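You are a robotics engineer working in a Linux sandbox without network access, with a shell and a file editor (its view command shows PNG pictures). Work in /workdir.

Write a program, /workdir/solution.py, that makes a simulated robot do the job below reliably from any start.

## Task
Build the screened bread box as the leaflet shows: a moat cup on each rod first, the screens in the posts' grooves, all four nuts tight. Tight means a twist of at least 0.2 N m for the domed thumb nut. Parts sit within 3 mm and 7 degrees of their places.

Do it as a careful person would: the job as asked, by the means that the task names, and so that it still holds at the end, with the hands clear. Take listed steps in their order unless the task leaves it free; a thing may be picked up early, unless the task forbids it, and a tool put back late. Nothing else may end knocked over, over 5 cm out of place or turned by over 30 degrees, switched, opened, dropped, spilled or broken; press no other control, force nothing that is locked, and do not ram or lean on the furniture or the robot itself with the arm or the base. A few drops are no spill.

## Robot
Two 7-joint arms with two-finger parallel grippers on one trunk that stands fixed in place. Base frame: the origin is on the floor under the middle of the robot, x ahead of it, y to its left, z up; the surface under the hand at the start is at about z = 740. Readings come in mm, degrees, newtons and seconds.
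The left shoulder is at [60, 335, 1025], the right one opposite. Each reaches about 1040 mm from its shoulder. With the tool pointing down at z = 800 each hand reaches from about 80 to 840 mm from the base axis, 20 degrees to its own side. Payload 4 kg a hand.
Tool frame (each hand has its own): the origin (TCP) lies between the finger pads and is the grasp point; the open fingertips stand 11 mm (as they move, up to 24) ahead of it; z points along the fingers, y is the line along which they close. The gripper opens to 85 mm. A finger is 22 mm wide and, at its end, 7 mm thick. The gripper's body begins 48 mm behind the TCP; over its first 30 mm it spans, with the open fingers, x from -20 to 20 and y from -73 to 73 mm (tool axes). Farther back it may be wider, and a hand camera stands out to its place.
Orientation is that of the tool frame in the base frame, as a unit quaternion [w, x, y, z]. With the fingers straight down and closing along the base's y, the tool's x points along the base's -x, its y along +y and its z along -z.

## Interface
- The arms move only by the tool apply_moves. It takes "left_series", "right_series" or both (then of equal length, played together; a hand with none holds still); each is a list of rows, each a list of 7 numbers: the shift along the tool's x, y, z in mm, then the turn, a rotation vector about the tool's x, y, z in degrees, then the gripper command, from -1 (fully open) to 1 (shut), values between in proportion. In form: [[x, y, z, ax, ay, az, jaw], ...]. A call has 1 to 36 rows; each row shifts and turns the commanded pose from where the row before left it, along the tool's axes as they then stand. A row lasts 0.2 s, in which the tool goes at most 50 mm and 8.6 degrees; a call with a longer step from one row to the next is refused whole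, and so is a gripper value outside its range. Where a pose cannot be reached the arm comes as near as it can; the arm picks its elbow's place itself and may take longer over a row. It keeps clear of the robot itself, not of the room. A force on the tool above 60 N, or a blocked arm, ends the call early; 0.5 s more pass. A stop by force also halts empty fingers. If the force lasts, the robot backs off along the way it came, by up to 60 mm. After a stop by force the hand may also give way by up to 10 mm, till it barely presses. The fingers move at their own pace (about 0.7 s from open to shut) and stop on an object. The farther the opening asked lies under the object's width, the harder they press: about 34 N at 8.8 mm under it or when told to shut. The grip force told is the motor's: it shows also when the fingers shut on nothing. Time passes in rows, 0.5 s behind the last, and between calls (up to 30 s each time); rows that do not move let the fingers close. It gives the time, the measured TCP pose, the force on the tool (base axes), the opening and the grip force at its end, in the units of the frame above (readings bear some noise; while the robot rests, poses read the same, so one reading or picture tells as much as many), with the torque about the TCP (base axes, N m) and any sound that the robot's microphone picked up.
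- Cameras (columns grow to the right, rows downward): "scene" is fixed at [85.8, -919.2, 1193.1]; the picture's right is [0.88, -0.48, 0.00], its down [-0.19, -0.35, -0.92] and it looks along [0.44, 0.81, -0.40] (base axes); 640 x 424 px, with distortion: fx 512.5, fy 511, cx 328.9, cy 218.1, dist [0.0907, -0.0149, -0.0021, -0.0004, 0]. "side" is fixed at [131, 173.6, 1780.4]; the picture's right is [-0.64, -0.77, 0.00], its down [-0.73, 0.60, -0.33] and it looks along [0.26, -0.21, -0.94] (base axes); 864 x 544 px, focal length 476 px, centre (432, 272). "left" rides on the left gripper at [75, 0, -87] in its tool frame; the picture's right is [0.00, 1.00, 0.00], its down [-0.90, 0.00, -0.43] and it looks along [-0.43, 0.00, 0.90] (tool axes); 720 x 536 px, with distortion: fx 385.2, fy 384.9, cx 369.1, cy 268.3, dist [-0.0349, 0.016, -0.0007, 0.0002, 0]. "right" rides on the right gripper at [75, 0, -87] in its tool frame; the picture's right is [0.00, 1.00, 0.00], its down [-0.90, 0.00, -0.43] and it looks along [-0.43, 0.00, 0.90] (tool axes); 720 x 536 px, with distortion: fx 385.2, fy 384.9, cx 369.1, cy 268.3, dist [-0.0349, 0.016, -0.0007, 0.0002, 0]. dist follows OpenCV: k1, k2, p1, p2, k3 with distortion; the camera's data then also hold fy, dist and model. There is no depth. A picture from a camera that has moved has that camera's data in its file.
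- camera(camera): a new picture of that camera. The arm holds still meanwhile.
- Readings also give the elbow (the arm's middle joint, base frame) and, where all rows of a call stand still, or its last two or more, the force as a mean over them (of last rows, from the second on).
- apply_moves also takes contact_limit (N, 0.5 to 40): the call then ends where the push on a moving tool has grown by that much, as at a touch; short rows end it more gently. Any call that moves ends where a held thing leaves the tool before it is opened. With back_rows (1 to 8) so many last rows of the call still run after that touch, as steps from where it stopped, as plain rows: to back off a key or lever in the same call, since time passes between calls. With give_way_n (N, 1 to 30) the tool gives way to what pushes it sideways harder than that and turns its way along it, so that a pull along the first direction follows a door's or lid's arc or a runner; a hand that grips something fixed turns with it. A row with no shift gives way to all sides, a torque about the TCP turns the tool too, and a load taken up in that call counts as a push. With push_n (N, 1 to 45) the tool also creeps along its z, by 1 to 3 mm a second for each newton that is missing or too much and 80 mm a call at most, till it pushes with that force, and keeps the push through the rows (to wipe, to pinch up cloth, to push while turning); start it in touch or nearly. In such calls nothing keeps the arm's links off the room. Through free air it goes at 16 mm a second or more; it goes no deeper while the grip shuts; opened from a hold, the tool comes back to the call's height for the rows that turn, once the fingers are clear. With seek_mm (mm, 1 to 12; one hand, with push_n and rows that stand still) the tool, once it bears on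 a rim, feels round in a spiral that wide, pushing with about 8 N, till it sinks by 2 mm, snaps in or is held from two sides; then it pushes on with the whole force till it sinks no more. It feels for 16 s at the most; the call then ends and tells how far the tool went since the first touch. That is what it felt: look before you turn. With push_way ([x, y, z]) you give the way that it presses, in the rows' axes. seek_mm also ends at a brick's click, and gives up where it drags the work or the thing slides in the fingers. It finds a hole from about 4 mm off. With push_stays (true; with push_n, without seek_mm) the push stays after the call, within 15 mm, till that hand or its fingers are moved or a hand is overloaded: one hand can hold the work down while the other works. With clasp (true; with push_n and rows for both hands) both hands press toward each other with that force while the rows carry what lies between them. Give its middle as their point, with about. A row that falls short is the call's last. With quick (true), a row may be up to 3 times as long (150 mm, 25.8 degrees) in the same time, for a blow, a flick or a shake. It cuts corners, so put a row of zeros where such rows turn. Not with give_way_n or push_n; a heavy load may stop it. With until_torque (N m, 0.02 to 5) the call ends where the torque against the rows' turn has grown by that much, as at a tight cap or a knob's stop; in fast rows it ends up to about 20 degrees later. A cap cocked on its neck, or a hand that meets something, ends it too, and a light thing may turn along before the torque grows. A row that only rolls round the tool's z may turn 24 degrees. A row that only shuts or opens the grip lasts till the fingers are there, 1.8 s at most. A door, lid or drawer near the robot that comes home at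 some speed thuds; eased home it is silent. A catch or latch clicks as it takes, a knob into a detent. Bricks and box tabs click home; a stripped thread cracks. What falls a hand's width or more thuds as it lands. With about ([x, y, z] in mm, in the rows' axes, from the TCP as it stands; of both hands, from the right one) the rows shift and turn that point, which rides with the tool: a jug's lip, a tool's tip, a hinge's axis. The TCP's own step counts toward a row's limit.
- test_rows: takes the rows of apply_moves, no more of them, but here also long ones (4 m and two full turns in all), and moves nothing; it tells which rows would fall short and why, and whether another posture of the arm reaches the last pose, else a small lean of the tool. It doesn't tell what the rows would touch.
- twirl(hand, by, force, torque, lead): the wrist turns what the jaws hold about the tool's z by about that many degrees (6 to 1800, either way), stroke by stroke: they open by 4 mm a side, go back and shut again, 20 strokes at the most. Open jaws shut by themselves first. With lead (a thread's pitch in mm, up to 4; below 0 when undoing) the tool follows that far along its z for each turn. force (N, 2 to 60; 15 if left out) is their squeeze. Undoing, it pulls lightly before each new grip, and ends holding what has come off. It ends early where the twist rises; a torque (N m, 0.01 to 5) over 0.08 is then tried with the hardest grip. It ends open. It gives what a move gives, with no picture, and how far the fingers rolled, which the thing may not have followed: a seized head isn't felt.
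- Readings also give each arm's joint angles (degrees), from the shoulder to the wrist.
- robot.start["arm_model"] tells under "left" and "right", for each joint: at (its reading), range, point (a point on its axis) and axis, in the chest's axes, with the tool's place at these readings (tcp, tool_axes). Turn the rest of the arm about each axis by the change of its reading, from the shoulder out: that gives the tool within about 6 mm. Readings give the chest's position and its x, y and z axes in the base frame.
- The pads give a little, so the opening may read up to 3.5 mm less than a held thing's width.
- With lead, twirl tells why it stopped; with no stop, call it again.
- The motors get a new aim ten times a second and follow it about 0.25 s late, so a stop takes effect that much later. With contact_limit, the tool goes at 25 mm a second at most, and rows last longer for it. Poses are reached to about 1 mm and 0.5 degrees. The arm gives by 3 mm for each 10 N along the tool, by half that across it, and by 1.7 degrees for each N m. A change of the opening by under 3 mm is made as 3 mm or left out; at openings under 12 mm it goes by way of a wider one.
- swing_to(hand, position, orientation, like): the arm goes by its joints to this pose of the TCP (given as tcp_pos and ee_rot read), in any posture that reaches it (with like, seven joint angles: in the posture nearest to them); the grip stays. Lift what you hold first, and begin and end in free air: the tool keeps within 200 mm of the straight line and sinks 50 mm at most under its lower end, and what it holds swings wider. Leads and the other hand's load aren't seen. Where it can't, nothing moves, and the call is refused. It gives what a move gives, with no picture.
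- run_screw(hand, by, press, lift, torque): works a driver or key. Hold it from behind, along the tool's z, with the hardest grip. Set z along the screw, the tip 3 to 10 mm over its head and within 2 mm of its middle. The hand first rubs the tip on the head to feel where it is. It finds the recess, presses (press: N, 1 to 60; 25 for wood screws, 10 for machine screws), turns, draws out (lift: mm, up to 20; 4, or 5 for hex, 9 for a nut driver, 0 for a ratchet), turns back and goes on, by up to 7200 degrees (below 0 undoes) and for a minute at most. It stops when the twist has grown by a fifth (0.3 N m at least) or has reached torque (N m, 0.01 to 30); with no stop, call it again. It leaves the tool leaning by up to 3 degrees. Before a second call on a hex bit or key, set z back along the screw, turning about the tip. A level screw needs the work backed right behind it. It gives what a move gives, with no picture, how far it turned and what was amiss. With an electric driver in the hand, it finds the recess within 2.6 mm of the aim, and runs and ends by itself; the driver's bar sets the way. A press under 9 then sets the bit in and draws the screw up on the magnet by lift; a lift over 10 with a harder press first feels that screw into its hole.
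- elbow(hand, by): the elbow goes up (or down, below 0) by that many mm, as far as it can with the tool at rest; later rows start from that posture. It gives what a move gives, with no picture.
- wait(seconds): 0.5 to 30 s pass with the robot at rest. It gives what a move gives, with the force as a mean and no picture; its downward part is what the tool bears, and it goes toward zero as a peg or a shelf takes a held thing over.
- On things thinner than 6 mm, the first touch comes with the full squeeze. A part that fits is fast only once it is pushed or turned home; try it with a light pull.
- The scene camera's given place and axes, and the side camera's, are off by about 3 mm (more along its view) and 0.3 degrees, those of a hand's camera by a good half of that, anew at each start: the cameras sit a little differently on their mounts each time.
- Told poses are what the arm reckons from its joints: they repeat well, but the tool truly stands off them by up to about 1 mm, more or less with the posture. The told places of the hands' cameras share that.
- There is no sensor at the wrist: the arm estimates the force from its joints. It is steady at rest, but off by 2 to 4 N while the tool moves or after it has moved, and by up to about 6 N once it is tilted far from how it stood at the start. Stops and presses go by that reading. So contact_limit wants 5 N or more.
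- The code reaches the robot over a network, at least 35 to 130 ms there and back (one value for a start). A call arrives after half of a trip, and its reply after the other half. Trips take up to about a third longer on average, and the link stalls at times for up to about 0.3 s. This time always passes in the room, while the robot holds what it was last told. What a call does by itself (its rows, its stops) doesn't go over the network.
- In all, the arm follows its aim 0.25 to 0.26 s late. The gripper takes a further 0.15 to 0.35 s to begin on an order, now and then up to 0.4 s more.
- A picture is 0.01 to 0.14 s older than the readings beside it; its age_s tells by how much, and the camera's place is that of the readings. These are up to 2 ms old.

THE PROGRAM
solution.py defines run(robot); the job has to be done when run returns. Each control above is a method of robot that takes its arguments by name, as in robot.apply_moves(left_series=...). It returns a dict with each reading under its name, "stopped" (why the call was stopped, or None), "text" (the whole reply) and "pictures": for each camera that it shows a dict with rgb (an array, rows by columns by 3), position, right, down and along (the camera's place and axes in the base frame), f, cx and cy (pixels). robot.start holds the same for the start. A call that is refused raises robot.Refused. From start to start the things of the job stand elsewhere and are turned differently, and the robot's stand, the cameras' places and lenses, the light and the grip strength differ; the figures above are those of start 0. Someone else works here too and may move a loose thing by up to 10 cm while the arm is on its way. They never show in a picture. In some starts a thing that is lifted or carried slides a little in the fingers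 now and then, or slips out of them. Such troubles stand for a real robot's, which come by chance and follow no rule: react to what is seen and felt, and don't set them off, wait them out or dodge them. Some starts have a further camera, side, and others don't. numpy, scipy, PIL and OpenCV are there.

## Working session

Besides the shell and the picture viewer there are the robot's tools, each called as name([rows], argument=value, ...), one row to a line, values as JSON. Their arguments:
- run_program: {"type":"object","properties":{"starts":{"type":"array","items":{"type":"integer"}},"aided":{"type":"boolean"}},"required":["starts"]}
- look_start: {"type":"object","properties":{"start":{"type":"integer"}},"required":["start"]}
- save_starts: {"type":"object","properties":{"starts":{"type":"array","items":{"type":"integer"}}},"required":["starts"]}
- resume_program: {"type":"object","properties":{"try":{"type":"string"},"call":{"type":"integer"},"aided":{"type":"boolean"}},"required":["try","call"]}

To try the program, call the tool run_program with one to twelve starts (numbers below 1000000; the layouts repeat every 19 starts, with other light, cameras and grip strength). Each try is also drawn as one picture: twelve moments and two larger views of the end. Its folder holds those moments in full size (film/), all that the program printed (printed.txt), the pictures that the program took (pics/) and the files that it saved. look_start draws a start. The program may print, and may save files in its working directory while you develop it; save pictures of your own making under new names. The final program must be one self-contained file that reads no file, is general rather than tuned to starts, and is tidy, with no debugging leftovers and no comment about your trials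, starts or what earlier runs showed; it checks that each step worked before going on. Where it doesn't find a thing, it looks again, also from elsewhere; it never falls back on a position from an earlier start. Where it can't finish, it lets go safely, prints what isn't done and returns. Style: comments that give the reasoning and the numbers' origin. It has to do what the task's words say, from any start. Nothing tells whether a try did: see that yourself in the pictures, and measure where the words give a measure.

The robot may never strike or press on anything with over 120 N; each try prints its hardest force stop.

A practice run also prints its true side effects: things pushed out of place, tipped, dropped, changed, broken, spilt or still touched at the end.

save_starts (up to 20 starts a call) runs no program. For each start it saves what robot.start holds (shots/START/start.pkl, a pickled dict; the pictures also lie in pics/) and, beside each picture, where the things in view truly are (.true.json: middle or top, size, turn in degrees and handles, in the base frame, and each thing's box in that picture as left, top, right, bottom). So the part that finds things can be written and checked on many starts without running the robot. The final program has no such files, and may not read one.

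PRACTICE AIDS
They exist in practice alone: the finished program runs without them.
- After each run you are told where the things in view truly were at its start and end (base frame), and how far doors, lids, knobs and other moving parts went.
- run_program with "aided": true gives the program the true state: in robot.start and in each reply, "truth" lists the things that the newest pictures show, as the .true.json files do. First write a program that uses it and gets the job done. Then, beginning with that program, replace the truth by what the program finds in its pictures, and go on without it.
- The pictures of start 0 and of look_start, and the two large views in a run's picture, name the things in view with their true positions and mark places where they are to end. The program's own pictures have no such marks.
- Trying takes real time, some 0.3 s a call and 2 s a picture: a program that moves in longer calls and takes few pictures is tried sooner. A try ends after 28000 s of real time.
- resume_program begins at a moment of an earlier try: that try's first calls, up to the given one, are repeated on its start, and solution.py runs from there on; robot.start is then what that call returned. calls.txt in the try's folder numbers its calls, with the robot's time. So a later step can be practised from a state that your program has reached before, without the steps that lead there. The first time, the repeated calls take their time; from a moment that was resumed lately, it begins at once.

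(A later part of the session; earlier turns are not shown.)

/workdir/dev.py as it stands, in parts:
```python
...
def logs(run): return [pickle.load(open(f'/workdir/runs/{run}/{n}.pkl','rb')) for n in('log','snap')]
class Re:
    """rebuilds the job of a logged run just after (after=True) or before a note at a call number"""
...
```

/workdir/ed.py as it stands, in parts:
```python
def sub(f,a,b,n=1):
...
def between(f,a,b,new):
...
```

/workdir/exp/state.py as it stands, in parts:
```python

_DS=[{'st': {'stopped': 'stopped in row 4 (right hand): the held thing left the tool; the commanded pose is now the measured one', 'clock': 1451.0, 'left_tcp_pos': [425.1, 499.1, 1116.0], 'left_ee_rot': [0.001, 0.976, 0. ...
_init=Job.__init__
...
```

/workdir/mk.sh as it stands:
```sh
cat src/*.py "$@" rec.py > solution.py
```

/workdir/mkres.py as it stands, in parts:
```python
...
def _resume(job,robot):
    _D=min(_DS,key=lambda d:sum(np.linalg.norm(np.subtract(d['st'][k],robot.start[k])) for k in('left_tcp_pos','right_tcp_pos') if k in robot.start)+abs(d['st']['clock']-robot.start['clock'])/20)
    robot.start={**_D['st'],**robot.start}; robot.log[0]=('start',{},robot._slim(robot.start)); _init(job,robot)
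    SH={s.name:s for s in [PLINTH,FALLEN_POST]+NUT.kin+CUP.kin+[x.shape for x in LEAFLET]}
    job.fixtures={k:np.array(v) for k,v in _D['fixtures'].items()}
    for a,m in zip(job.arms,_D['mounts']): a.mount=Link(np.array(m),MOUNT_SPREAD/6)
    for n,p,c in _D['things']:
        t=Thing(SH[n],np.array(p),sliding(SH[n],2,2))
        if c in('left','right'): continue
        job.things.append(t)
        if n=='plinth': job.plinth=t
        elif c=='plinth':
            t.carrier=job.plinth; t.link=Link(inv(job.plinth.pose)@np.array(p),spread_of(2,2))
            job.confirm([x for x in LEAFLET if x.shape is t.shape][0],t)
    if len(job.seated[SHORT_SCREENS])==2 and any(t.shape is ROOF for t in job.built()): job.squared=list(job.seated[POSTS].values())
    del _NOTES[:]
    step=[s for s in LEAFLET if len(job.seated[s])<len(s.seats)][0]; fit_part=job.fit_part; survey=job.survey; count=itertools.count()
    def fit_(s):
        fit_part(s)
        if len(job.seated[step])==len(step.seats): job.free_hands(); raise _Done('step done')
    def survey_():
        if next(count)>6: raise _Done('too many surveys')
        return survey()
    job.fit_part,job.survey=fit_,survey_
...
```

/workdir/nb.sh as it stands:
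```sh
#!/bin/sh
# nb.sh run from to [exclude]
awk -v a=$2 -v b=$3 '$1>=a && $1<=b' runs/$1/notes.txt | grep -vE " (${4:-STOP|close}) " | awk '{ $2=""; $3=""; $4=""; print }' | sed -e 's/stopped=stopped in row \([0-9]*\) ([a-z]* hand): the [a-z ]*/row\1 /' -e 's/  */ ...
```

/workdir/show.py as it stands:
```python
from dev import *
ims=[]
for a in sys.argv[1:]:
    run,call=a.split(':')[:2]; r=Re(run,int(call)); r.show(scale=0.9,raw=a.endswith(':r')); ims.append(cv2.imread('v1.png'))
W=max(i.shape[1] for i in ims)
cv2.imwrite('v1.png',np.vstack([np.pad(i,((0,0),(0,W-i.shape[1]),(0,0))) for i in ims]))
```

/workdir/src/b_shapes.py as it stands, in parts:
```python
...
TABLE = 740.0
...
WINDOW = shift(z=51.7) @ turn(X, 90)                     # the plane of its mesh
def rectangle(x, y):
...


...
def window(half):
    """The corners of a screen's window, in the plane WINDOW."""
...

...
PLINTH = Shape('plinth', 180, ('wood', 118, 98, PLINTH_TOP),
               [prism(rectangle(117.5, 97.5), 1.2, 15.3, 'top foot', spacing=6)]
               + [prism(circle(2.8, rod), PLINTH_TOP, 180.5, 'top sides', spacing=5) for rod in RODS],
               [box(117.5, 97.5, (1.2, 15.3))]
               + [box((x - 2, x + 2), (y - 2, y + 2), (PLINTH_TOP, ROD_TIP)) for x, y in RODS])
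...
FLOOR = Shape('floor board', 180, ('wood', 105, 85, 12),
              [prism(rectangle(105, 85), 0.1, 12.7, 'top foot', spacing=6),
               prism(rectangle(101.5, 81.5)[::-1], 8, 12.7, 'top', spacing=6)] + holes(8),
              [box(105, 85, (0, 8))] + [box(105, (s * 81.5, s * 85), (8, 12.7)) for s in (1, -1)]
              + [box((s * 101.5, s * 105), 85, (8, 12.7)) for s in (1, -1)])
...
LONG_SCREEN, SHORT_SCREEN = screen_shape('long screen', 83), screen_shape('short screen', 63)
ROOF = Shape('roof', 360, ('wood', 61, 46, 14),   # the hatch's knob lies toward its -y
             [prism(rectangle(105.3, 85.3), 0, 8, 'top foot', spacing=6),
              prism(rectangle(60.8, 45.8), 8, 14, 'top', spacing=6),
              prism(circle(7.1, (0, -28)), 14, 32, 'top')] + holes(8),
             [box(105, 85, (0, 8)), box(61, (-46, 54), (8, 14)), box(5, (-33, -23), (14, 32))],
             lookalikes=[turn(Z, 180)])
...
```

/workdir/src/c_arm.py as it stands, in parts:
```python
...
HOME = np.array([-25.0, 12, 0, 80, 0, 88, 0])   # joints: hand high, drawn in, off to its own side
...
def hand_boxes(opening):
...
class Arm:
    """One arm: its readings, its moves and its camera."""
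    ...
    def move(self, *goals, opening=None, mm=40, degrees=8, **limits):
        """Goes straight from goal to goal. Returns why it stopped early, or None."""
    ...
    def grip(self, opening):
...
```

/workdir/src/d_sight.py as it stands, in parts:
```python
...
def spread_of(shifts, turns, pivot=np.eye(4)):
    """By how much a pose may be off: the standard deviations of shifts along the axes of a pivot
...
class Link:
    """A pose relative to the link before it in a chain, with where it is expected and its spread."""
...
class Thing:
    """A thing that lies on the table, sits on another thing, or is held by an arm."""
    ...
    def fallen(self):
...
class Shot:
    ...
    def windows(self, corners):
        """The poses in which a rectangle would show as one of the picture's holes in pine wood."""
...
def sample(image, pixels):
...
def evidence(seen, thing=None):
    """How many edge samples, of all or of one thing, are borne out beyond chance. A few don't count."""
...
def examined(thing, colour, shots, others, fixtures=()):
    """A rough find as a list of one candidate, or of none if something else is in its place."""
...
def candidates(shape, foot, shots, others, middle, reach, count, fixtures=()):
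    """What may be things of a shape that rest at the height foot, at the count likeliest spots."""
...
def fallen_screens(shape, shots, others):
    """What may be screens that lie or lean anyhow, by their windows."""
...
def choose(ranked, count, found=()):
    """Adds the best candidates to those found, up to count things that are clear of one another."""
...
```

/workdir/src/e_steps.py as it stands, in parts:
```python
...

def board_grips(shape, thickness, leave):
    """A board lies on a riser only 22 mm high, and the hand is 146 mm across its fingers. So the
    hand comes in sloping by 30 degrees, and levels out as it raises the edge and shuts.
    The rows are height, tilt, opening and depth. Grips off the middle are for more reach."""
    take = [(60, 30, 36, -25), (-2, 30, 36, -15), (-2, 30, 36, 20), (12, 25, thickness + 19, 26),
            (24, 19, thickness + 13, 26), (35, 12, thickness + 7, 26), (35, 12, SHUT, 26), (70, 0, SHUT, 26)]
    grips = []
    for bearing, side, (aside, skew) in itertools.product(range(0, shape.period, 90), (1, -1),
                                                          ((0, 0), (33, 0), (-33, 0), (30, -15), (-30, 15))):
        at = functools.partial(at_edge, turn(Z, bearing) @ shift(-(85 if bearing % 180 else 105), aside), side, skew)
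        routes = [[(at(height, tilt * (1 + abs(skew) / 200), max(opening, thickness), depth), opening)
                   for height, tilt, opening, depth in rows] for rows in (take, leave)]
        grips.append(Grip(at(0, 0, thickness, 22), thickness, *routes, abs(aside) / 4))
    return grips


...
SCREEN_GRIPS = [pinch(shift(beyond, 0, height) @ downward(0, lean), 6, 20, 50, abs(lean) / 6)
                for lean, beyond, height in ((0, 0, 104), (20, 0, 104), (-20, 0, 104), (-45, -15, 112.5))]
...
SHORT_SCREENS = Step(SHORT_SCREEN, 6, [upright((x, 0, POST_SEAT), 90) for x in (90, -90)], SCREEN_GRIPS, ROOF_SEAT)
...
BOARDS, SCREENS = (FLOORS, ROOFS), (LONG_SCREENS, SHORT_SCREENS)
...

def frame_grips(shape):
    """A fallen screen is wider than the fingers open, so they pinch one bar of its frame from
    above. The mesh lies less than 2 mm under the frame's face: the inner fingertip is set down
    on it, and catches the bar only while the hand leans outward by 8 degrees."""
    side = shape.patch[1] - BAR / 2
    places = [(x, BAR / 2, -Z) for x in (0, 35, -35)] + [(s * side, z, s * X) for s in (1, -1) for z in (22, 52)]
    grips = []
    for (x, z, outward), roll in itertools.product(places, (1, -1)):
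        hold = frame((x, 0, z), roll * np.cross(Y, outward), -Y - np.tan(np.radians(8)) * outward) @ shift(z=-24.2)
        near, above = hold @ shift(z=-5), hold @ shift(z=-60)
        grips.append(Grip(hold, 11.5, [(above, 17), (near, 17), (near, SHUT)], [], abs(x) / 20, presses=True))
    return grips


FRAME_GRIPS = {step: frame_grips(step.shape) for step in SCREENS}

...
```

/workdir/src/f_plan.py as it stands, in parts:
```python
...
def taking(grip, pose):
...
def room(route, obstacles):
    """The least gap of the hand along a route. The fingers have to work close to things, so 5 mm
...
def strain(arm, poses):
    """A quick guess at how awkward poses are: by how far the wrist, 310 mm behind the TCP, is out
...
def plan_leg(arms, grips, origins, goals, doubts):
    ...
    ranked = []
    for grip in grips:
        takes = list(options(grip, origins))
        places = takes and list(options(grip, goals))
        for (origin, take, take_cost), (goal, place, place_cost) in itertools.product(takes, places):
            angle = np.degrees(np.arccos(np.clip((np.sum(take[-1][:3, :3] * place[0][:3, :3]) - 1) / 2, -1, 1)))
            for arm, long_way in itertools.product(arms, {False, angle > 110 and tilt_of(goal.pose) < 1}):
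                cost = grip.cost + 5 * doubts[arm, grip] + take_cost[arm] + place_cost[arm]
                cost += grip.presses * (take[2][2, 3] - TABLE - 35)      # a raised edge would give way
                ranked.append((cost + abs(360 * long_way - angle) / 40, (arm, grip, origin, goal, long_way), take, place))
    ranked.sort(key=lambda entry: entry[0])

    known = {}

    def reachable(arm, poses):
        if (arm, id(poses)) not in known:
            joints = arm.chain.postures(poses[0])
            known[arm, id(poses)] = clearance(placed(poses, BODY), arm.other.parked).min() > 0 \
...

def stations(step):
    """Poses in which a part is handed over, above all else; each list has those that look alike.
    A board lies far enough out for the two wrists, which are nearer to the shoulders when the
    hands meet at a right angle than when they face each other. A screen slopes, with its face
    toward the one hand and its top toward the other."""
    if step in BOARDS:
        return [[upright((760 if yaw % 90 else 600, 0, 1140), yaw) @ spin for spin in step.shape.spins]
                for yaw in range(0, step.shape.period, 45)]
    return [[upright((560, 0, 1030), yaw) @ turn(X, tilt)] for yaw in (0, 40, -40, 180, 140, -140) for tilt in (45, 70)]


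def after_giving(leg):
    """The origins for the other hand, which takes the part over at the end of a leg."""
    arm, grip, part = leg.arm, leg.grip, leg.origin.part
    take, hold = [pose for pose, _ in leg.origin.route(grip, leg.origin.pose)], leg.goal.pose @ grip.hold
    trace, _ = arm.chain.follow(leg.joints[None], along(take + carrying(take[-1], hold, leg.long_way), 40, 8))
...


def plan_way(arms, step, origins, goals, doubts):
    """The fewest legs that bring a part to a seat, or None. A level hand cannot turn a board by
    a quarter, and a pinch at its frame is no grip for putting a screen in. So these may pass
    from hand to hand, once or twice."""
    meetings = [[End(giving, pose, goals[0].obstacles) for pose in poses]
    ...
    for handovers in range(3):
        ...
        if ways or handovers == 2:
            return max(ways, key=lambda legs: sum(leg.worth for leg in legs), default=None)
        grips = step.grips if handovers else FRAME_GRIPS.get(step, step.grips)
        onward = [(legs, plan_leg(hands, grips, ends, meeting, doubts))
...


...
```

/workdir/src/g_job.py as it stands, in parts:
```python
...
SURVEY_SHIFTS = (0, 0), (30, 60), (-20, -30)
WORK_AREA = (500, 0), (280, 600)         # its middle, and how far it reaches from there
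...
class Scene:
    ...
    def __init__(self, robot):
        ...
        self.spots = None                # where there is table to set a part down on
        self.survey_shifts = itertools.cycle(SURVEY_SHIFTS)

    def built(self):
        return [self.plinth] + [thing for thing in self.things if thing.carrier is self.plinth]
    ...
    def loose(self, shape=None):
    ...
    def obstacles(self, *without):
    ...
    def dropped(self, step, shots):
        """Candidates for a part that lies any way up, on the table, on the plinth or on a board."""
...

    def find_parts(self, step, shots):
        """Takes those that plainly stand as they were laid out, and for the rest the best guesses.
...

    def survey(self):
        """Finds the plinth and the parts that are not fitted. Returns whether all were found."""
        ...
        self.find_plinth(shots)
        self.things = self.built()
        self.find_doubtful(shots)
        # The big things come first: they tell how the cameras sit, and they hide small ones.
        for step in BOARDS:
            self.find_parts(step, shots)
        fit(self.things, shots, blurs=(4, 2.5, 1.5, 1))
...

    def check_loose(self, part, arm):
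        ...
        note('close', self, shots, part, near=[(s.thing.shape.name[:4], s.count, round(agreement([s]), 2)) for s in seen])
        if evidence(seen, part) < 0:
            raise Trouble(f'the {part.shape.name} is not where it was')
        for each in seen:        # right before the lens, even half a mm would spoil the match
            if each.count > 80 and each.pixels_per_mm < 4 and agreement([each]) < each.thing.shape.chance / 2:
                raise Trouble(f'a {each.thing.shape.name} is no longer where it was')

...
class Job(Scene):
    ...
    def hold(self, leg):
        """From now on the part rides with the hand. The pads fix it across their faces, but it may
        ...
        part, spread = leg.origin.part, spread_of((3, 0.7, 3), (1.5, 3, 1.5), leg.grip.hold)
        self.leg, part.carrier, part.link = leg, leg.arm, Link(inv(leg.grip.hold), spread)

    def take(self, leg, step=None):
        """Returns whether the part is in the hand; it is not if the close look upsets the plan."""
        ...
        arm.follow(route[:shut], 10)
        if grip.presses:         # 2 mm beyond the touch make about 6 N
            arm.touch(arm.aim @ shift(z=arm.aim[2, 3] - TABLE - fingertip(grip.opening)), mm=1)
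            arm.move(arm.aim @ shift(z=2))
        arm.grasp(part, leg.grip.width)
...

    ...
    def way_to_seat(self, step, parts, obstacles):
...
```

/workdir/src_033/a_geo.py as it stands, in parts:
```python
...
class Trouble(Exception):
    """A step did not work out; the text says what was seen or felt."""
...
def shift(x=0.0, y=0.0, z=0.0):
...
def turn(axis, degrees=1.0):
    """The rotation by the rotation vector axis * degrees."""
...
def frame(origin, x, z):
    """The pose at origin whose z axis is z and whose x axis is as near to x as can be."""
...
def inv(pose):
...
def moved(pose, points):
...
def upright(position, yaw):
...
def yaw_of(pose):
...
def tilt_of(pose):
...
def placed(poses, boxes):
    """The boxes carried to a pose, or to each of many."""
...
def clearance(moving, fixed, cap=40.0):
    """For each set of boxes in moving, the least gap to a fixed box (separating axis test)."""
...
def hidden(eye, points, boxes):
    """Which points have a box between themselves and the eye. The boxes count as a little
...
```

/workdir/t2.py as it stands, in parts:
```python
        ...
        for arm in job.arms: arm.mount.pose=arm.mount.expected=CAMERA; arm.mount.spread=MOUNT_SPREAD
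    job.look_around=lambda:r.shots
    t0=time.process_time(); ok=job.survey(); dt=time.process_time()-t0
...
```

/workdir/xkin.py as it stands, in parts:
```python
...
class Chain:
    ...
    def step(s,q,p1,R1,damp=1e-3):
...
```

View /workdir/v1.png

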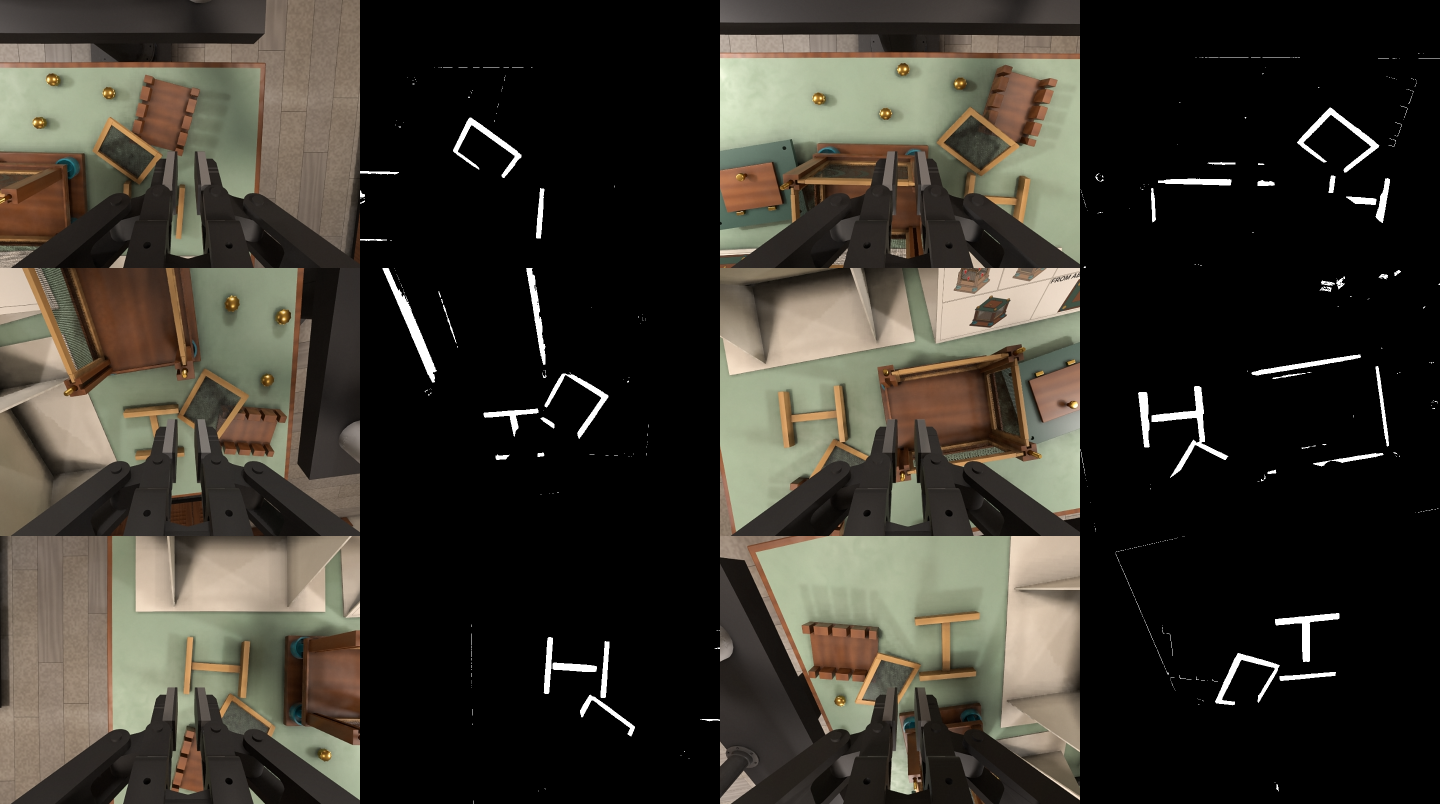

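```bash
cd /workdir; python3 - <<'E'
from ed import *
between('d_sight.py',"    def windows(self, corners):","def sample(",'''    def frames(self, outer, inner):
        """The poses in which a frame with these corners would give an outline in pine wood."""
        mask = cv2.morphologyEx(self.mask('pine').astype(np.uint8), cv2.MORPH_OPEN, np.ones((3, 3), np.uint8))
        contours, family = cv2.findContours(mask, cv2.RETR_CCOMP, cv2.CHAIN_APPROX_SIMPLE)
        lens = np.column_stack([np.diag([*self.focal, 1])[:, :2], [*self.centre, 1]])
        for k, contour in enumerate(contours):
            corners = np.pad(outer if family[0, k, 3] < 0 else inner, ((0, 0), (0, 1)))
            for pixels, first in itertools.product(quadrangles(contour), (0, 1)):
                _, *fits = cv2.solvePnPGeneric(corners, np.roll(pixels, first, 0), lens, np.array(self.distortion),
                                               flags=cv2.SOLVEPNP_IPPE)
                yield from (self.pose @ shift(*place.ravel()) @ turn(np.degrees(spin.ravel()))
                            for spin, place, error in zip(*fits) if error < 2.5)


def quadrangles(contour):
    """Those that four of the five longest sides of a contour's hull make, so a corner may be hidden."""
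    hull = cv2.approxPolyDP(cv2.convexHull(contour), 2, True)[:, 0] * 1.0
    area, ends = cv2.contourArea(hull.astype(np.float32)), np.pad(hull, ((0, 0), (0, 1)), constant_values=1)
    sides = np.cross(ends, np.roll(ends, -1, 0))
    longest = np.sort(np.argsort(-np.linalg.norm(sides[:, :2], axis=1))[:5])
    for four in itertools.combinations(sides[longest], 4):
        corners = np.cross(four, np.roll(four, -1, 0))
        pixels = corners[:, :2] / (corners[:, 2:] + 1e-9)
        if 1000 < area and abs(cv2.contourArea(pixels.astype(np.float32)) / area - 1) < 0.25:
            yield pixels


''')
between('d_sight.py',"def fallen_screens(","def choose(",'''def fallen_screens(shape, shots, others):
    """What may be screens that lie or lean anyhow, on the table or on something low."""
    half = shape.patch[1]
    things = [Thing(shape, pose @ inv(WINDOW), spread_of(4, 3, WINDOW))
              for shot in shots for pose in shot.frames(rectangle(half, 52), window(half))]
    return [candidate for thing in things
            if 10 < tilt_of(thing.pose) < 170 and -25 < moved(thing.pose, shape.edges[:, 0])[:, 2].min() - TABLE < 70
            for candidate in examined(thing, 0.5, shots, others)]


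''')
E
cat > t.py <<'E'
from dev import *
for a in sys.argv[1:]:
  run,call=a.split(':'); call=int(call)
  r=Re(run,call,True,'survey'); job=r.job
  job.things=[t for t in job.things if t.carrier is job.plinth or t.shape in(PLINTH,ROOF,FLOOR)]
  t0=time.time(); R=fallen_screens(SHORT_SCREEN,r.shots,job.things)
  print(a,len(R),round(time.time()-t0),[(round(float(c.score)),round(float(c.match),2),moved(c.thing.pose,52*Z).round().tolist(),round(tilt_of(c.thing.pose))) for c in sorted(R,key=lambda c:-c.score)[:4]])
E
sh par.sh t.py "044_start57:30 044_start57:58 044_start57:98 044_start57:126 033_start62:31" "044_start57:154 044_start57:193 044_start57:221 033_start64:31 033_start66:31"
```

```text
044_start57:30 10 2 [(176, 0.78, [414.0, 196.0, 764.0], 115), (175, 0.78, [414.0, 196.0, 764.0], 66), (175, 0.78, [414.0, 196.0, 764.0], 66), (175, 0.77, [414.0, 196.0, 764.0], 66)]
044_start57:58 8 2 [(167, 0.79, [414.0, 196.0, 764.0], 66), (167, 0.79, [414.0, 196.0, 764.0], 66), (167, 0.79, [414.0, 196.0, 764.0], 66), (167, 0.79, [414.0, 196.0, 764.0], 66)]
044_start57:98 4 1 [(170, 0.77, [409.0, 179.0, 764.0], 65), (169, 0.77, [409.0, 179.0, 764.0], 65), (169, 0.76, [409.0, 178.0, 764.0], 65), (-31, 0.18, [416.0, 199.0, 798.0], 79)]
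044_start57:126 7 1 [(172, 0.78, [409.0, 179.0, 764.0], 65), (172, 0.78, [409.0, 179.0, 764.0], 65), (172, 0.78, [409.0, 179.0, 764.0], 65), (170, 0.78, [409.0, 179.0, 764.0], 65)]
033_start62:31 0 0 []
044_start57:154 9 2 [(153, 0.77, [409.0, 179.0, 764.0], 66), (153, 0.77, [409.0, 179.0, 764.0], 66), (152, 0.77, [409.0, 179.0, 764.0], 66), (149, 0.76, [409.0, 179.0, 764.0], 66)]
044_start57:193 8 2 [(189, 0.82, [406.0, 172.0, 767.0], 75), (188, 0.82, [406.0, 172.0, 767.0], 75), (188, 0.82, [406.0, 172.0, 767.0], 75), (17, 0.32, [411.0, 184.0, 757.0], 115)]
044_start57:221 14 3 [(190, 0.83, [406.0, 172.0, 767.0], 75), (190, 0.83, [406.0, 172.0, 767.0], 75), (190, 0.83, [406.0, 172.0, 767.0], 75), (190, 0.83, [406.0, 172.0, 767.0], 75)]
033_start64:31 1 0 [(-9, 0.22, [350.0, 326.0, 826.0], 40)]
033_start66:31 1 0 [(10, 0.32, [371.0, 310.0, 846.0], 14)]
```

```bash
cd /workdir; sh mk.sh exp/state.py; (OMP_NUM_THREADS=1 OPENBLAS_NUM_THREADS=1 nohup python3 t2.py $(ls runs | grep -E '^03[03]_' | sed 's/$/:0/') > sv.txt 2>&1 &)
```

```text
(no output)
```

resume_program(try="033_start57", call=525, aided=true)

```text
start 57: the program ran to its end; ended at 1957 s after 290 calls; force stops 0; side effects: none; picture: runs/045_start57/film.png
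truly, at the start (base frame, mm): bread box plinth middle [510.0, -40.0, 831.0], turned -90.0 degrees; rimmed floor board middle [541.0, 231.0, 768.0], turned -94.0 degrees; green roof board middle [501.0, -295.0, 769.0], turned -81.0 degrees; moat cup middle [293.0, -211.0, 756.0], turned -91.0 degrees; grooved post middle [371.0, -141.0, 792.0], turned -62.0 degrees; moat cup middle [285.0, -281.0, 756.0], turned -95.0 degrees; grooved post middle [354.0, -276.0, 792.0], turned 65.0 degrees; moat cup middle [300.0, -391.0, 756.0], turned -90.0 degrees; grooved post middle [315.0, -335.0, 792.0], turned 7.0 degrees; moat cup middle [355.0, -477.0, 756.0], turned 70.0 degrees; grooved post middle [504.0, -446.0, 792.0], turned -178.0 degrees; long fly screen middle [383.0, 245.0, 798.0], turned -105.0 degrees; long fly screen middle [350.0, 254.0, 798.0], turned -105.0 degrees; short fly screen middle [317.0, 263.0, 798.0], turned -105.0 degrees; short fly screen middle [284.0, 271.0, 798.0], turned -105.0 degrees; domed thumb nut middle [348.0, -10.0, 750.0], turned -51.0 degrees
truly, at the end (base frame, mm): bread box plinth middle [511.0, -40.0, 831.0], turned -91.0 degrees; rimmed floor board middle [511.0, -41.0, 794.0], turned -91.0 degrees; green roof board middle [501.0, -295.0, 769.0], turned -81.0 degrees; moat cup middle [443.0, 51.0, 772.0], turned -124.0 degrees; grooved post middle [439.0, -128.0, 848.0], turned -1.0 degrees; moat cup middle [583.0, 49.0, 772.0], turned -77.0 degrees; grooved post middle [579.0, -132.0, 848.0], turned 90.0 degrees; moat cup middle [439.0, -129.0, 772.0], turned -95.0 degrees; grooved post middle [442.0, 51.0, 848.0], turned -91.0 degrees; moat cup middle [579.0, -132.0, 772.0], turned 71.0 degrees; grooved post middle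 [582.0, 49.0, 848.0], turned 179.0 degrees; long fly screen middle [580.0, -40.0, 848.0], turned -91.0 degrees; long fly screen middle [440.0, -38.0, 848.0], turned -91.0 degrees; short fly screen middle [423.0, 189.0, 762.0], turned -83.0 degrees; short fly screen middle [510.0, -130.0, 848.0], turned 178.0 degrees; domed thumb nut middle [348.0, -10.0, 750.0], turned -51.0 degrees
Trouble: the fingers shut to 0.0 mm on the short screen.
Trouble: the fingers shut to 0.0 mm on the short screen.
Trouble: the fingers shut to 0.0 mm on the short screen.
Trouble: the fingers shut to 0.0 mm on the short screen.
Trouble: the fingers shut to 0.0 mm on the short screen.
Trouble: the fingers shut to 0.0 mm on the short screen.
Trouble: the fingers shut to 0.0 mm on the short screen.
run(r)
         ~~~~^^^
  File "solution.py", line 2194, in run
    if not job.survey():
           ~~~~~~~~~~^^
  File "solution.py", line 2228, in survey_
    if next(count)>6: raise _Done('too many surveys')
                      ^^^^^^^^^^^^^^^^^^^^^^^^^^^^^^^
<run_path>._Done: too many surveys
```

```bash
cd /workdir; cat sv.txt | cut -c1-200; W=150 sh nb.sh 045_start57 0 900 "stroke|line|survey" | head -70; tail -2 runs/045_start57/notes.txt | cut -c1-200
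```

```text
030_start38:0 31 True 37s NEW [] GONE []
030_start39:0 31 True 37s NEW [] GONE []
030_start41:0 31 True 64s NEW [] GONE []
030_start43:0 31 True 72s NEW [] GONE []
030_start44:0 31 True 73s NEW [] GONE []
030_start46:0 31 True 77s NEW [] GONE []
030_start47:0 31 True 76s NEW [] GONE []
030_start50:0 31 True 64s NEW [] GONE []
030_start52:0 31 True 68s NEW [] GONE []
030_start53:0 31 True 76s NEW [] GONE []
030_start55:0 31 True 75s NEW [('fallen post', [716.0, 245.0, 768.0], 93, 12, 0.47)] GONE [('post', [456.0, -355.0, 740.0])]
030_start68:0 31 True 76s NEW [('fallen post', [606.0, 219.0, 755.0], 92, 3, 0.48)] GONE [('post', [368.0, -383.0, 740.0])]
033_start57:0 31 True 71s NEW [] GONE []
033_start59:0 31 True 75s NEW [] GONE []
30 way what=short screen arm=left at=[460. 186. 742.] seat=None to=[ 560. 0. 1030.] worth=-19
34 close near=['plin', 20, 0.53, 'cup', 11, 0.42, 'shor', 212, 0.65, 'nut', 106, 0.59, 'nut', 16, 0.55] at=[459.3 185.6 742. ] tilt=66.2 true-est=[ 1.
40 trouble what=the fingers shut to 0.0 mm on the short screen
71 way what=short screen arm=left at=[466. 186. 742.] seat=None to=[ 560. 0. 1030.] worth=-25
75 close near=['plin', 51, 0.75, 'cup', 93, 0.74, 'cup', 15, 0.62, 'shor', 208, 0.81] at=[465.5 185.4 742.3] tilt=67.6 true-est=[ 0.2 -1.6] foot=740.0
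81 trouble what=the fingers shut to 0.0 mm on the short screen
112 way what=short screen arm=left at=[466. 185. 742.] seat=None to=[ 560. 0. 1030.] worth=-22
116 close near=['plin', 26, 0.42, 'cup', 49, 0.74, 'shor', 210, 0.6, 'nut', 99, 0.58, 'nut', 60, 0.68] at=[464.5 184.5 743.1] tilt=69.1 true-est=[ 2.8
122 trouble what=the fingers shut to 0.0 mm on the short screen
153 way what=short screen arm=left at=[466. 185. 742.] seat=None to=[ 560. 0. 1030.] worth=-28
157 close near=['plin', 53, 0.73, 'cup', 92, 0.76, 'cup', 27, 0.47, 'shor', 208, 0.83, 'nut', 24, 0.61] at=[466.3 184.2 742.2] tilt=67.9 true-est=[ 0.
163 trouble what=the fingers shut to 0.0 mm on the short screen
194 way what=short screen arm=left at=[468. 186. 743.] seat=None to=[ 560. 0. 1030.] worth=-26
198 close near=['plin', 27, 0.41, 'cup', 70, 0.73, 'shor', 213, 0.63, 'nut', 89, 0.64, 'nut', 105, 0.56] at=[467.8 185.9 742.8] tilt=69.0 true-est=[ 0
204 trouble what=the fingers shut to 0.0 mm on the short screen
235 way what=short screen arm=left at=[468. 189. 742.] seat=None to=[ 560. 0. 1030.] worth=-32
239 close near=['plin', 59, 0.74, 'cup', 84, 0.76, 'cup', 34, 0.6, 'shor', 208, 0.82, 'nut', 39, 0.73] at=[468.3 188.5 742.2] tilt=68.4 true-est=[ 0.1
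245 trouble what=the fingers shut to 0.0 mm on the short screen
276 way what=short screen arm=left at=[469. 192. 742.] seat=None to=[ 560. 0. 1030.] worth=-37
280 close near=['plin', 63, 0.76, 'cup', 80, 0.76, 'cup', 38, 0.66, 'shor', 208, 0.81, 'nut', 50, 0.66] at=[469.2 191.3 742.2] tilt=68.5 true-est=[ 0.
286 trouble what=the fingers shut to 0.0 mm on the short screen
<run_path>._Done: too many surveys
```

```bash
cd /workdir; pkill -f t2.py; cat > t.py <<'E'
from dev import *
run='045_start57'; L,S=logs(run)
for s in S:
    if s['tag']!='close': continue
    n,p,c=s['things'][s['part']]; st={}; out=[]
    for i,(nm,k,r) in enumerate(L[:s['call']+7]):
        st.update(r)
        if i>=s['call']+2:
            a=Arm.__new__(Arm); a.name='left'; a.state=st
            if i==s['call']+2: corr=None
            T=inv(p)@a.pose
            out.append(f"{(T@shift(z=24.2))[:3,3].round(1)} f{st['left_force'][2]:.0f}{'S' if r.get('stopped') else ''} w{st['left_width']:.0f}")
    print(s['call'],*out, T[:3,2].round(2))
E
python3 t.py; python3 show.py 045_start57:34 045_start57:75
```

```text
34 [-57.5   5.4  20.9] f2 w17 [-56.9   1.5  21.4] f3S w17 [-57.1   1.5  21.5] f3S w17 [-57.1   1.2  21.4] f5 w17 [-56.8   4.   20.3] f10 w0 [ 0.14 -0.99 -0.01]
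75 [-57.9   4.9  21.2] f0 w17 [-57.3   2.8  21.1] f1S w17 [-57.2   2.7  21. ] f2S w17 [-57.3   2.5  20.9] f5 w17 [-57.2   2.4  21.2] f4 w0 [ 0.14 -0.99 -0.  ]
116 [-56.7   4.7  21.9] f2 w17 [-56.3   1.3  21.8] f2S w17 [-56.3   1.4  21.7] f2S w17 [-56.4   1.1  21.6] f4 w17 [-56.9   3.1  21.6] f8 w0 [ 0.14 -0.99 -0.  ]
157 [-57.3   4.2  21.7] f1 w17 [-56.7   2.6  21.5] f2S w17 [-56.7   2.1  21.7] f3S w17 [-57.2   1.   21.8] f3 w17 [-57.5   3.4  21.1] f5 w0 [ 0.14 -0.99 -0.01]
198 [-57.5   4.   22. ] f2 w17 [-56.8   0.3  22.2] f3S w17 [-56.9   0.2  22. ] f2S w17 [-56.9  -0.   22. ] f4 w17 [-56.2   2.5  21.5] f10 w0 [ 0.15 -0.99 -0.  ]
239 [-57.    3.9  21.7] f1 w17 [-56.2   0.7  22.3] f3S w17 [-56.3   0.6  22.2] f3S w17 [-56.3   0.4  22.1] f5 w17 [-56.4   2.8  22.6] f8 w0 [ 0.14 -0.99 -0.01]
280 [-57.1   3.9  22.5] f-1 w17 [-56.6   2.5  22. ] f2S w17 [-57.1   0.6  21.9] f1S w17 [-56.8   0.4  21.8] f3 w17 [-57.1   3.   21.6] f10 w0 [ 0.14 -0.99 -0.01]
```

View /workdir/v1.png

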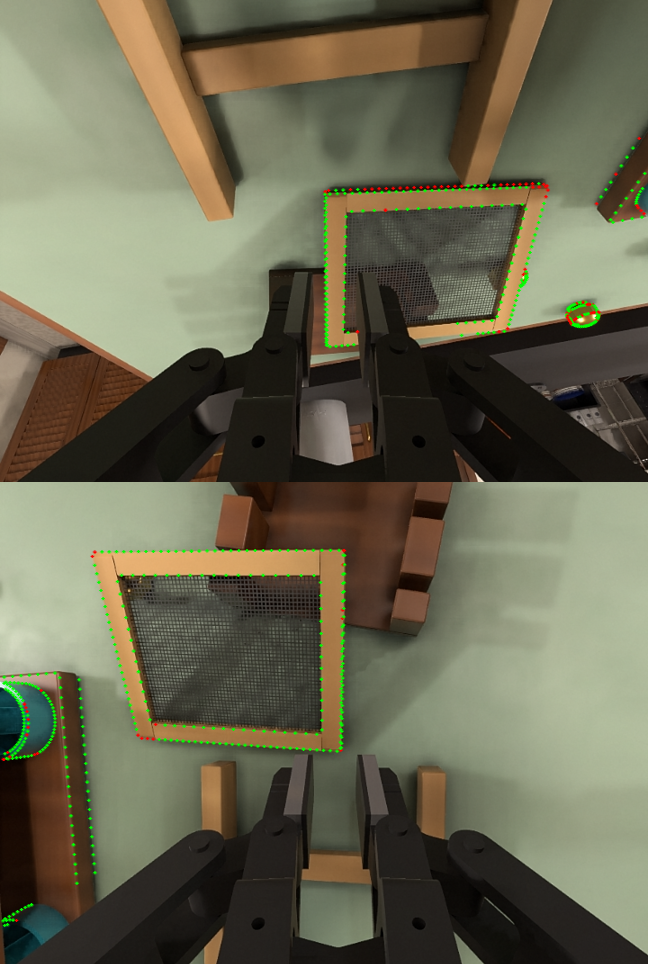

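```bash
cd /workdir; python3 - <<'E'
from ed import *
sub('e_steps.py',"def board_grips(shape, thickness, leave):","def board_grips(shape, thickness, leave, halves=(105, 85), lying=np.eye(4)):")
sub('e_steps.py',"""        at = functools.partial(at_edge, turn(Z, bearing) @ shift(-(85 if bearing % 180 else 105), aside), side, skew)
""","""        at = functools.partial(at_edge, lying @ turn(Z, bearing) @ shift(-halves[bearing // 90 % 2], aside), side, skew)
""")
between('e_steps.py',"def frame_grips(shape):","    side = shape",'''def frame_grips(shape):
    """A screen that lies flat is wider than the fingers open, so they pinch one bar of its frame
    from above. The mesh lies less than 2 mm under the frame's face: the inner fingertip is set
    down on it, and catches the bar only while the hand leans outward by 8 degrees."""
''')
sub('e_steps.py',"[], abs(x) / 20, presses=True))","[], 30, presses=True))")
sub('e_steps.py',"FRAME_GRIPS = {step: frame_grips(step.shape) for step in SCREENS}",
"""# Far better, a fallen screen that has an edge off the table is taken there, like a board.
FALLEN_GRIPS = {step: board_grips(step.shape, 6, [], (step.shape.patch[1], 52), frame((0, -3, 52), X, Y))
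                + frame_grips(step.shape) for step in SCREENS}""")
sub('f_plan.py',"FRAME_GRIPS.get","FALLEN_GRIPS.get")
sub('f_plan.py',"""                cost += grip.presses * (take[2][2, 3] - TABLE - 35)      # a raised edge would give way
""","")
between('f_plan.py',"def stations(step):","def after_giving",'''def stations(step):
    """Poses in which a part is handed over, above all else; each list has those that look alike.
    A board lies far enough out for the two wrists, which are nearer to the shoulders when the
    hands meet at a right angle than when they face each other. A screen may also slope, with its
    face toward the one hand and its top toward the other."""
    level = [upright((760 if yaw % 90 else 600, 0, 1140), yaw) for yaw in range(0, step.shape.period, 45)]
    if step in BOARDS:
        return [[pose @ spin for spin in step.shape.spins] for pose in level]
    return [[pose @ turn(Z, yaw) @ inv(WINDOW) @ turn(Z, 180) for yaw in (0, 180)] for pose in level] + [
        [upright((560, 0, 1030), yaw) @ turn(X, tilt)] for yaw in (0, 40, -40, 180, 140, -140) for tilt in (45, 70)]


''')
sub('f_plan.py',"a quarter, and a pinch at its frame is no grip for putting a screen in. So these may pass\n    from hand to hand, once or twice.","a quarter, and the grip that lifts a fallen screen is seldom one for putting it in. So these\n    may pass from hand to hand, once or twice.")
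between('g_job.py',"    def find_parts(","    def survey(",'''    def find_parts(self, step, shots, before):
        """Parts stand as they were laid out till the work begins, and most are then still where
        they were seen before. Any others may have fallen, and the best guesses count."""
        def plain(thing):
            return not self.begun or any(other.shape is thing.shape and not other.fallen and
                                         np.linalg.norm((other.pose - thing.pose)[:3, 3]) < 6 for other in before)

        missing = len(step.seats) - sum(thing.shape.whole is step.shape for thing in self.things)
        if missing:
            ranked = candidates(step.shape, step.foot, shots, self.things, *WORK_AREA, 2 * missing + 12)
            found = choose([each for each in ranked if plain(each.thing)], missing)
            self.things += found if len(found) == missing else choose(ranked + self.dropped(step, shots), missing, found)

''')
sub('g_job.py',"        self.things = self.built()\n","        before, self.things = self.loose(), self.built()\n")
sub('g_job.py',"self.find_parts(step, shots)","self.find_parts(step, shots, before)",2)
sub('g_job.py',"""        self.survey_shifts = itertools.cycle(SURVEY_SHIFTS)
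""","""        self.survey_shifts = itertools.cycle(SURVEY_SHIFTS)
        self.begun = False               # whether any part has been in a hand
""")
sub('g_job.py',"""        if evidence(seen, part) < 0:
            raise Trouble(f'the {part.shape.name} is not where it was')
""","""        if evidence(seen, part) < 0:
            self.things.remove(part)
            raise Trouble(f'the {part.shape.name} is not where it was')
""")
sub('g_job.py',"""        self.leg, part.carrier, part.link = leg, leg.arm, Link(inv(leg.grip.hold), spread)
""","""        self.leg, self.begun = leg, True
        part.carrier, part.link = leg.arm, Link(inv(leg.grip.hold), spread)
""")
sub('./mkres.py',"    del _NOTES[:]","    del _NOTES[:]; job.begun=True")
sub('./t2.py',"    job.look_around=lambda","    job.begun=not first\n    job.look_around=lambda")
E
cat > t.py <<'E'
from dev import *
print((inv(WINDOW)@turn(Z,180)).round(1), frame((0,-3,52),X,Y).round(1))
for a in sys.argv[1:]:
    run,call=a.split(':')
    r=Re(run,int(call),True,'survey'); job=r.job; t0=time.time()
    for a in job.arms: a.state[a.name+'_joint angles']=HOME.tolist()
    part=[t for t in job.loose(SHORT_SCREEN)][0]; print(part.pose[:3,3],tilt_of(part.pose),round(time.time()-t0))
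    legs=job.way_to_seat(SHORT_SCREENS,[part],job.obstacles)
    G=FALLEN_GRIPS[SHORT_SCREENS]+SCREEN_GRIPS
    print(call,legs and [(l.arm.name,round(l.worth),G.index(l.grip),(l.origin.pose@l.grip.hold)[:3,3].round(),l.goal.pose[:3,3].round(),round(yaw_of(l.goal.pose)),round(tilt_of(l.goal.pose))) for l in legs],round(time.time()-t0),flush=True)
E
sh par.sh t.py "045_start57:30 045_start57:276" "044_start57:154 044_start57:221"
```

```text
[[ -1.   -0.    0.    0. ]
 [  0.   -0.    1.  -51.7]
 [ -0.    1.    0.   -0. ]
 [  0.    0.    0.    1. ]] [[ 1.  0.  0.  0.]
 [-0.  0.  1. -3.]
 [ 0. -1.  0. 52.]
 [ 0.  0.  0.  1.]]
[460.29 186.05 742.13] 65.60222729057385 0
30 [('left', -40, 25, array([372., 168., 806.]), array([ 560.,    0., 1030.]), 0, 45), ('right', -3, 35, array([ 560.,  -74., 1104.]), array([512.,  51., 796.]), -1, 0)] 43
[469.07 191.6  742.47] 68.0225071742924 0
276 [('left', -39, 25, array([385., 152., 803.]), array([ 560.,    0., 1030.]), 0, 45), ('right', -3, 35, array([ 560.,  -74., 1104.]), array([512.,  51., 796.]), -1, 0)] 37
[[ -1.   -0.    0.    0. ]
 [  0.   -0.    1.  -51.7]
 [ -0.    1.    0.   -0. ]
 [  0.    0.    0.    1. ]] [[ 1.  0.  0.  0.]
 [-0.  0.  1. -3.]
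 [ 0. -1.  0. 52.]
 [ 0.  0.  0.  1.]]
[446.75 150.25 742.26] 65.59047020490551 0
154 [('right', -39, 24, array([359., 172., 806.]), array([ 560.,    0., 1030.]), 180, 45), ('left', 0, 35, array([ 560.,   74., 1104.]), array([512.,  51., 796.]), -1, 0)] 46
[444.79 139.85 753.82] 74.97360604936367 0
221 [('right', -29, 29, array([367., 121., 779.]), array([ 560.,    0., 1030.]), 180, 45), ('left', 0, 35, array([ 560.,   74., 1104.]), array([512.,  51., 796.]), -1, 0)] 50
```

```bash
cd /workdir; cat > t.py <<'E'
from dev import *
for a in sys.argv[1:]:
    run,call=a.split(':')
    r=Re(run,int(call),True,'survey'); job=r.job
    part=[t for t in job.loose(SHORT_SCREEN)][0]; t0=time.time()
    ob=job.obstacles(part); out=[]
    for si,spin in enumerate(part.spins):
        if (part.pose@spin)[2,1]<0: continue
        for gi,g in enumerate(FALLEN_GRIPS[SHORT_SCREENS][:20]):
            route=taking(g,part.pose@spin); tip=(part.pose@spin@g.hold@shift(z=2))[:3,3]
            rm=room(route,ob)
            if tip[2]>760:
                B=np.concatenate([placed(p,hand_boxes(o)) for p,o in route[1:-1]]); k=np.argmin([clearance(B[None],b[None])[0] for b in ob]); j=np.argmin(clearance(B[:,None],ob[k][None]))
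                print(call,si,gi,tip.round(),round(rm),[round(strain(a,[p for p,_ in route])) for a in job.arms],'ob',ob[k][0].round(),'row',j//16,'box',j%16,route[3][0][:3,2].round(2))
    print(job.fixtures['rack'][0].round(2))
E
python3 t.py 045_start57:30
```

```text
30 0 0 [427. 258. 764.] -4 [12, 101] ob [333. 260. 762.] row 2 box 8 [-0.38 -0.8  -0.46]
30 0 2 [397. 264. 778.] -20 [13, 100] ob [333. 260. 762.] row 2 box 3 [-0.38 -0.8  -0.46]
30 0 4 [400. 265. 777.] -20 [9, 93] ob [333. 260. 762.] row 2 box 3 [-0.14 -0.8  -0.58]
30 0 5 [427. 258. 764.] -4 [12, 101] ob [333. 260. 762.] row 2 box 6 [-0.38 -0.8  -0.46]
30 0 7 [397. 264. 778.] -20 [13, 100] ob [333. 260. 762.] row 2 box 1 [-0.38 -0.8  -0.46]
30 0 9 [400. 265. 777.] -20 [9, 93] ob [333. 260. 762.] row 2 box 1 [-0.14 -0.8  -0.58]
30 0 10 [367. 205. 785.] -17 [50, 12] ob [333. 260. 762.] row 2 box 2 [ 0.57 -0.11 -0.81]
30 0 11 [374. 237. 785.] -15 [52, 13] ob [333. 260. 762.] row 2 box 2 [ 0.57 -0.11 -0.81]
30 0 12 [361. 173. 785.] -20 [46, 10] ob [-45.   0. 500.] row 7 box 11 [ 0.57 -0.11 -0.81]
30 0 13 [372. 235. 786.] -15 [50, 31] ob [333. 260. 762.] row 2 box 2 [ 0.47 -0.36 -0.81]
30 0 14 [359. 176. 786.] -20 [35, 7] ob [-45.   0. 500.] row 6 box 11 [ 0.57  0.15 -0.81]
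30 0 15 [367. 205. 785.] -17 [50, 12] ob [333. 260. 762.] row 2 box 0 [ 0.57 -0.11 -0.81]
30 0 16 [374. 237. 785.] -15 [52, 13] ob [333. 260. 762.] row 2 box 0 [ 0.57 -0.11 -0.81]
30 0 17 [361. 173. 785.] -20 [46, 10] ob [-45.   0. 500.] row 7 box 11 [ 0.57 -0.11 -0.81]
30 0 18 [372. 235. 786.] -15 [50, 31] ob [333. 260. 762.] row 2 box 0 [ 0.47 -0.36 -0.81]
30 0 19 [359. 176. 786.] -20 [35, 7] ob [-45.   0. 500.] row 6 box 11 [ 0.57  0.15 -0.81]
30 1 0 [401. 134. 763.] -20 [23, 12] ob [440. -37. 848.] row 0 box 10 [-0.02  0.89 -0.45]
30 1 1 [372. 140. 777.] -20 [24, 16] ob [440. -37. 848.] row 0 box 14 [-0.02  0.89 -0.45]
30 1 3 [373. 138. 776.] 8 [19, 23] ob [362. 128. 749.] row 2 box 3 [ 0.19  0.8  -0.57]
30 1 5 [401. 134. 763.] -20 [23, 12] ob [510. -39. 792.] row 4 box 15 [-0.02  0.89 -0.45]
30 1 6 [372. 140. 777.] -20 [24, 16] ob [440. -37. 848.] row 1 box 15 [-0.02  0.89 -0.45]
30 1 8 [373. 138. 776.] -20 [19, 23] ob [440. -37. 848.] row 3 box 12 [ 0.19  0.8  -0.57]
[[332.84 259.76 762.5 ]
 [  0.26   0.97   0.  ]
 [ -0.97   0.26   0.  ]
 [  0.     0.     1.  ]
 [ 57.    71.    22.5 ]]
```

```bash
cd /workdir; python3 - <<'E'
from ed import *
sub('e_steps.py',"def board_grips(shape, thickness, leave, halves=(105, 85), lying=np.eye(4)):","def board_grips(shape, thickness, leave, halves=(105, 85), lying=np.eye(4),\n                places=((0, 0), (33, 0), (-33, 0), (30, -15), (-30, 15))):")
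sub('e_steps.py',"""itertools.product(range(0, shape.period, 90), (1, -1),
                                                          ((0, 0), (33, 0), (-33, 0), (30, -15), (-30, 15))):""","""itertools.product(range(0, shape.period, 90), (1, -1), places):""")
sub('e_steps.py',"""frame((0, -3, 52), X, Y))
                + frame_grips""","""frame((0, -3, 52), X, Y),
                                  list(itertools.product((0, 20, -20, 40, -40), (0, 20, -20, 40, -40))))
                + frame_grips""")
between('g_job.py',"    def find_parts(","        missing = len(step.seats) - sum",'''    def find_parts(self, step, shots, before):
        """Parts stand as they were laid out till the work begins. Later, those count first that are
        where they were before or match well, and the rest may have fallen. The box's own long edges
        match a screen too well for that."""
        def plain(each):
            stayed = any(other.shape is step.shape and not other.fallen
                         and np.linalg.norm((other.pose - each.thing.pose)[:3, 3]) < 6 for other in before)
            return not self.begun or stayed or each.match > 1.5 * step.shape.chance and step not in SCREENS

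''')
sub('g_job.py',"choose([each for each in ranked if plain(each.thing)], missing)","choose(filter(plain, ranked), missing)")
E
cat > t.py <<'E'
from dev import *
import dev
pl=plan_leg
def plan_leg_(*a):
    t0=time.time(); l=pl(*a)
    if l: print('   leg',l.arm.name,round(l.worth),G.index(l.grip),l.goal.pose[:3,3].round(),round(yaw_of(l.goal.pose)),round(tilt_of(l.goal.pose)),round(time.time()-t0,1))
    return l
if os.environ.get('V'): dev.plan_leg=plan_leg_
G=FALLEN_GRIPS[SHORT_SCREENS]+SCREEN_GRIPS
for a in sys.argv[1:]:
    run,call=a.split(':')
    r=Re(run,int(call),True,'survey'); job=r.job; t0=time.time()
    for a in job.arms: a.state[a.name+'_joint angles']=HOME.tolist()
    part=[t for t in job.loose(SHORT_SCREEN)][0]; ob=job.obstacles(part)
    print(call,[(si,gi,round(room(rt,ob)),[round(strain(a,[p for p,_ in rt])) for a in job.arms]) for si,spin in enumerate(part.spins) for gi,g in enumerate(G[:100]) for rt in [taking(g,part.pose@spin)] if room(rt,ob)>2])
    legs=job.way_to_seat(SHORT_SCREENS,[part],job.obstacles)
    print(call,legs and [(l.arm.name,round(l.worth),G.index(l.grip),(l.origin.pose@l.grip.hold)[:3,3].round(),l.goal.pose[:3,3].round(),round(yaw_of(l.goal.pose)),round(tilt_of(l.goal.pose))) for l in legs],round(time.time()-t0),flush=True)
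E
sh par.sh t.py "045_start57:30 045_start57:276" "044_start57:154 044_start57:221"
```

```text
30 [(1, 7, 6, [17, 24]), (1, 17, 8, [18, 25])]
30 [('left', -40, 105, array([372., 168., 806.]), array([ 560.,    0., 1030.]), 0, 45), ('right', -3, 115, array([ 560.,  -74., 1104.]), array([512.,  51., 796.]), -1, 0)] 119
276 [(1, 19, 8, [15, 26])]
276 [('left', -39, 105, array([385., 152., 803.]), array([ 560.,    0., 1030.]), 0, 45), ('right', -3, 115, array([ 560.,  -74., 1104.]), array([512.,  51., 796.]), -1, 0)] 105
154 [(0, 3, 12, [6, 87]), (0, 11, 10, [11, 96]), (0, 28, 12, [6, 87]), (0, 36, 10, [11, 96])]
154 [('left', -9, 3, array([447., 236., 766.]), array([ 560.,    0., 1030.]), -140, 45), ('right', -14, 115, array([ 513.,   56., 1104.]), array([512.,  51., 796.]), -1, 0)] 118
221 [(0, 1, 12, [10, 92]), (0, 3, 19, [5, 86]), (0, 6, 5, [10, 91]), (0, 8, 6, [4, 84]), (0, 11, 18, [11, 93]), (0, 13, 8, [6, 87]), (0, 26, 12, [10, 92]), (0, 28, 19, [5, 86]), (0, 31, 5, [10, 91]), (0, 33, 6, [4, 84]), (0, 36, 18, [11, 93]), (0, 38, 8, [6, 87])]
221 [('left', -7, 3, array([449., 224., 781.]), array([ 560.,    0., 1030.]), -140, 45), ('right', -14, 115, array([ 513.,   56., 1104.]), array([512.,  51., 796.]), -1, 0)] 116
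```

```bash
cd /workdir; python3 - <<'E'
from ed import *
sub('g_job.py',"        if grip.presses:         # 2 mm beyond the touch make about 6 N","        if grip.presses:         # 5 mm beyond the touch make about 15 N")
sub('g_job.py',"arm.move(arm.aim @ shift(z=2))","arm.move(arm.aim @ shift(z=5))")
E
python3 mkres.py 033_start61:694 033_start57:525 041_start57:501 033_start75:706; sh mk.sh exp/state.py; (OMP_NUM_THREADS=1 OPENBLAS_NUM_THREADS=1 nohup python3 t2.py 030_start55:0 030_start68:0 033_start61:725 033_start61:848 033_start61:902 033_start57:457 044_start57:98 > sv.txt 2>&1 &)
```

```text
(no output)
```

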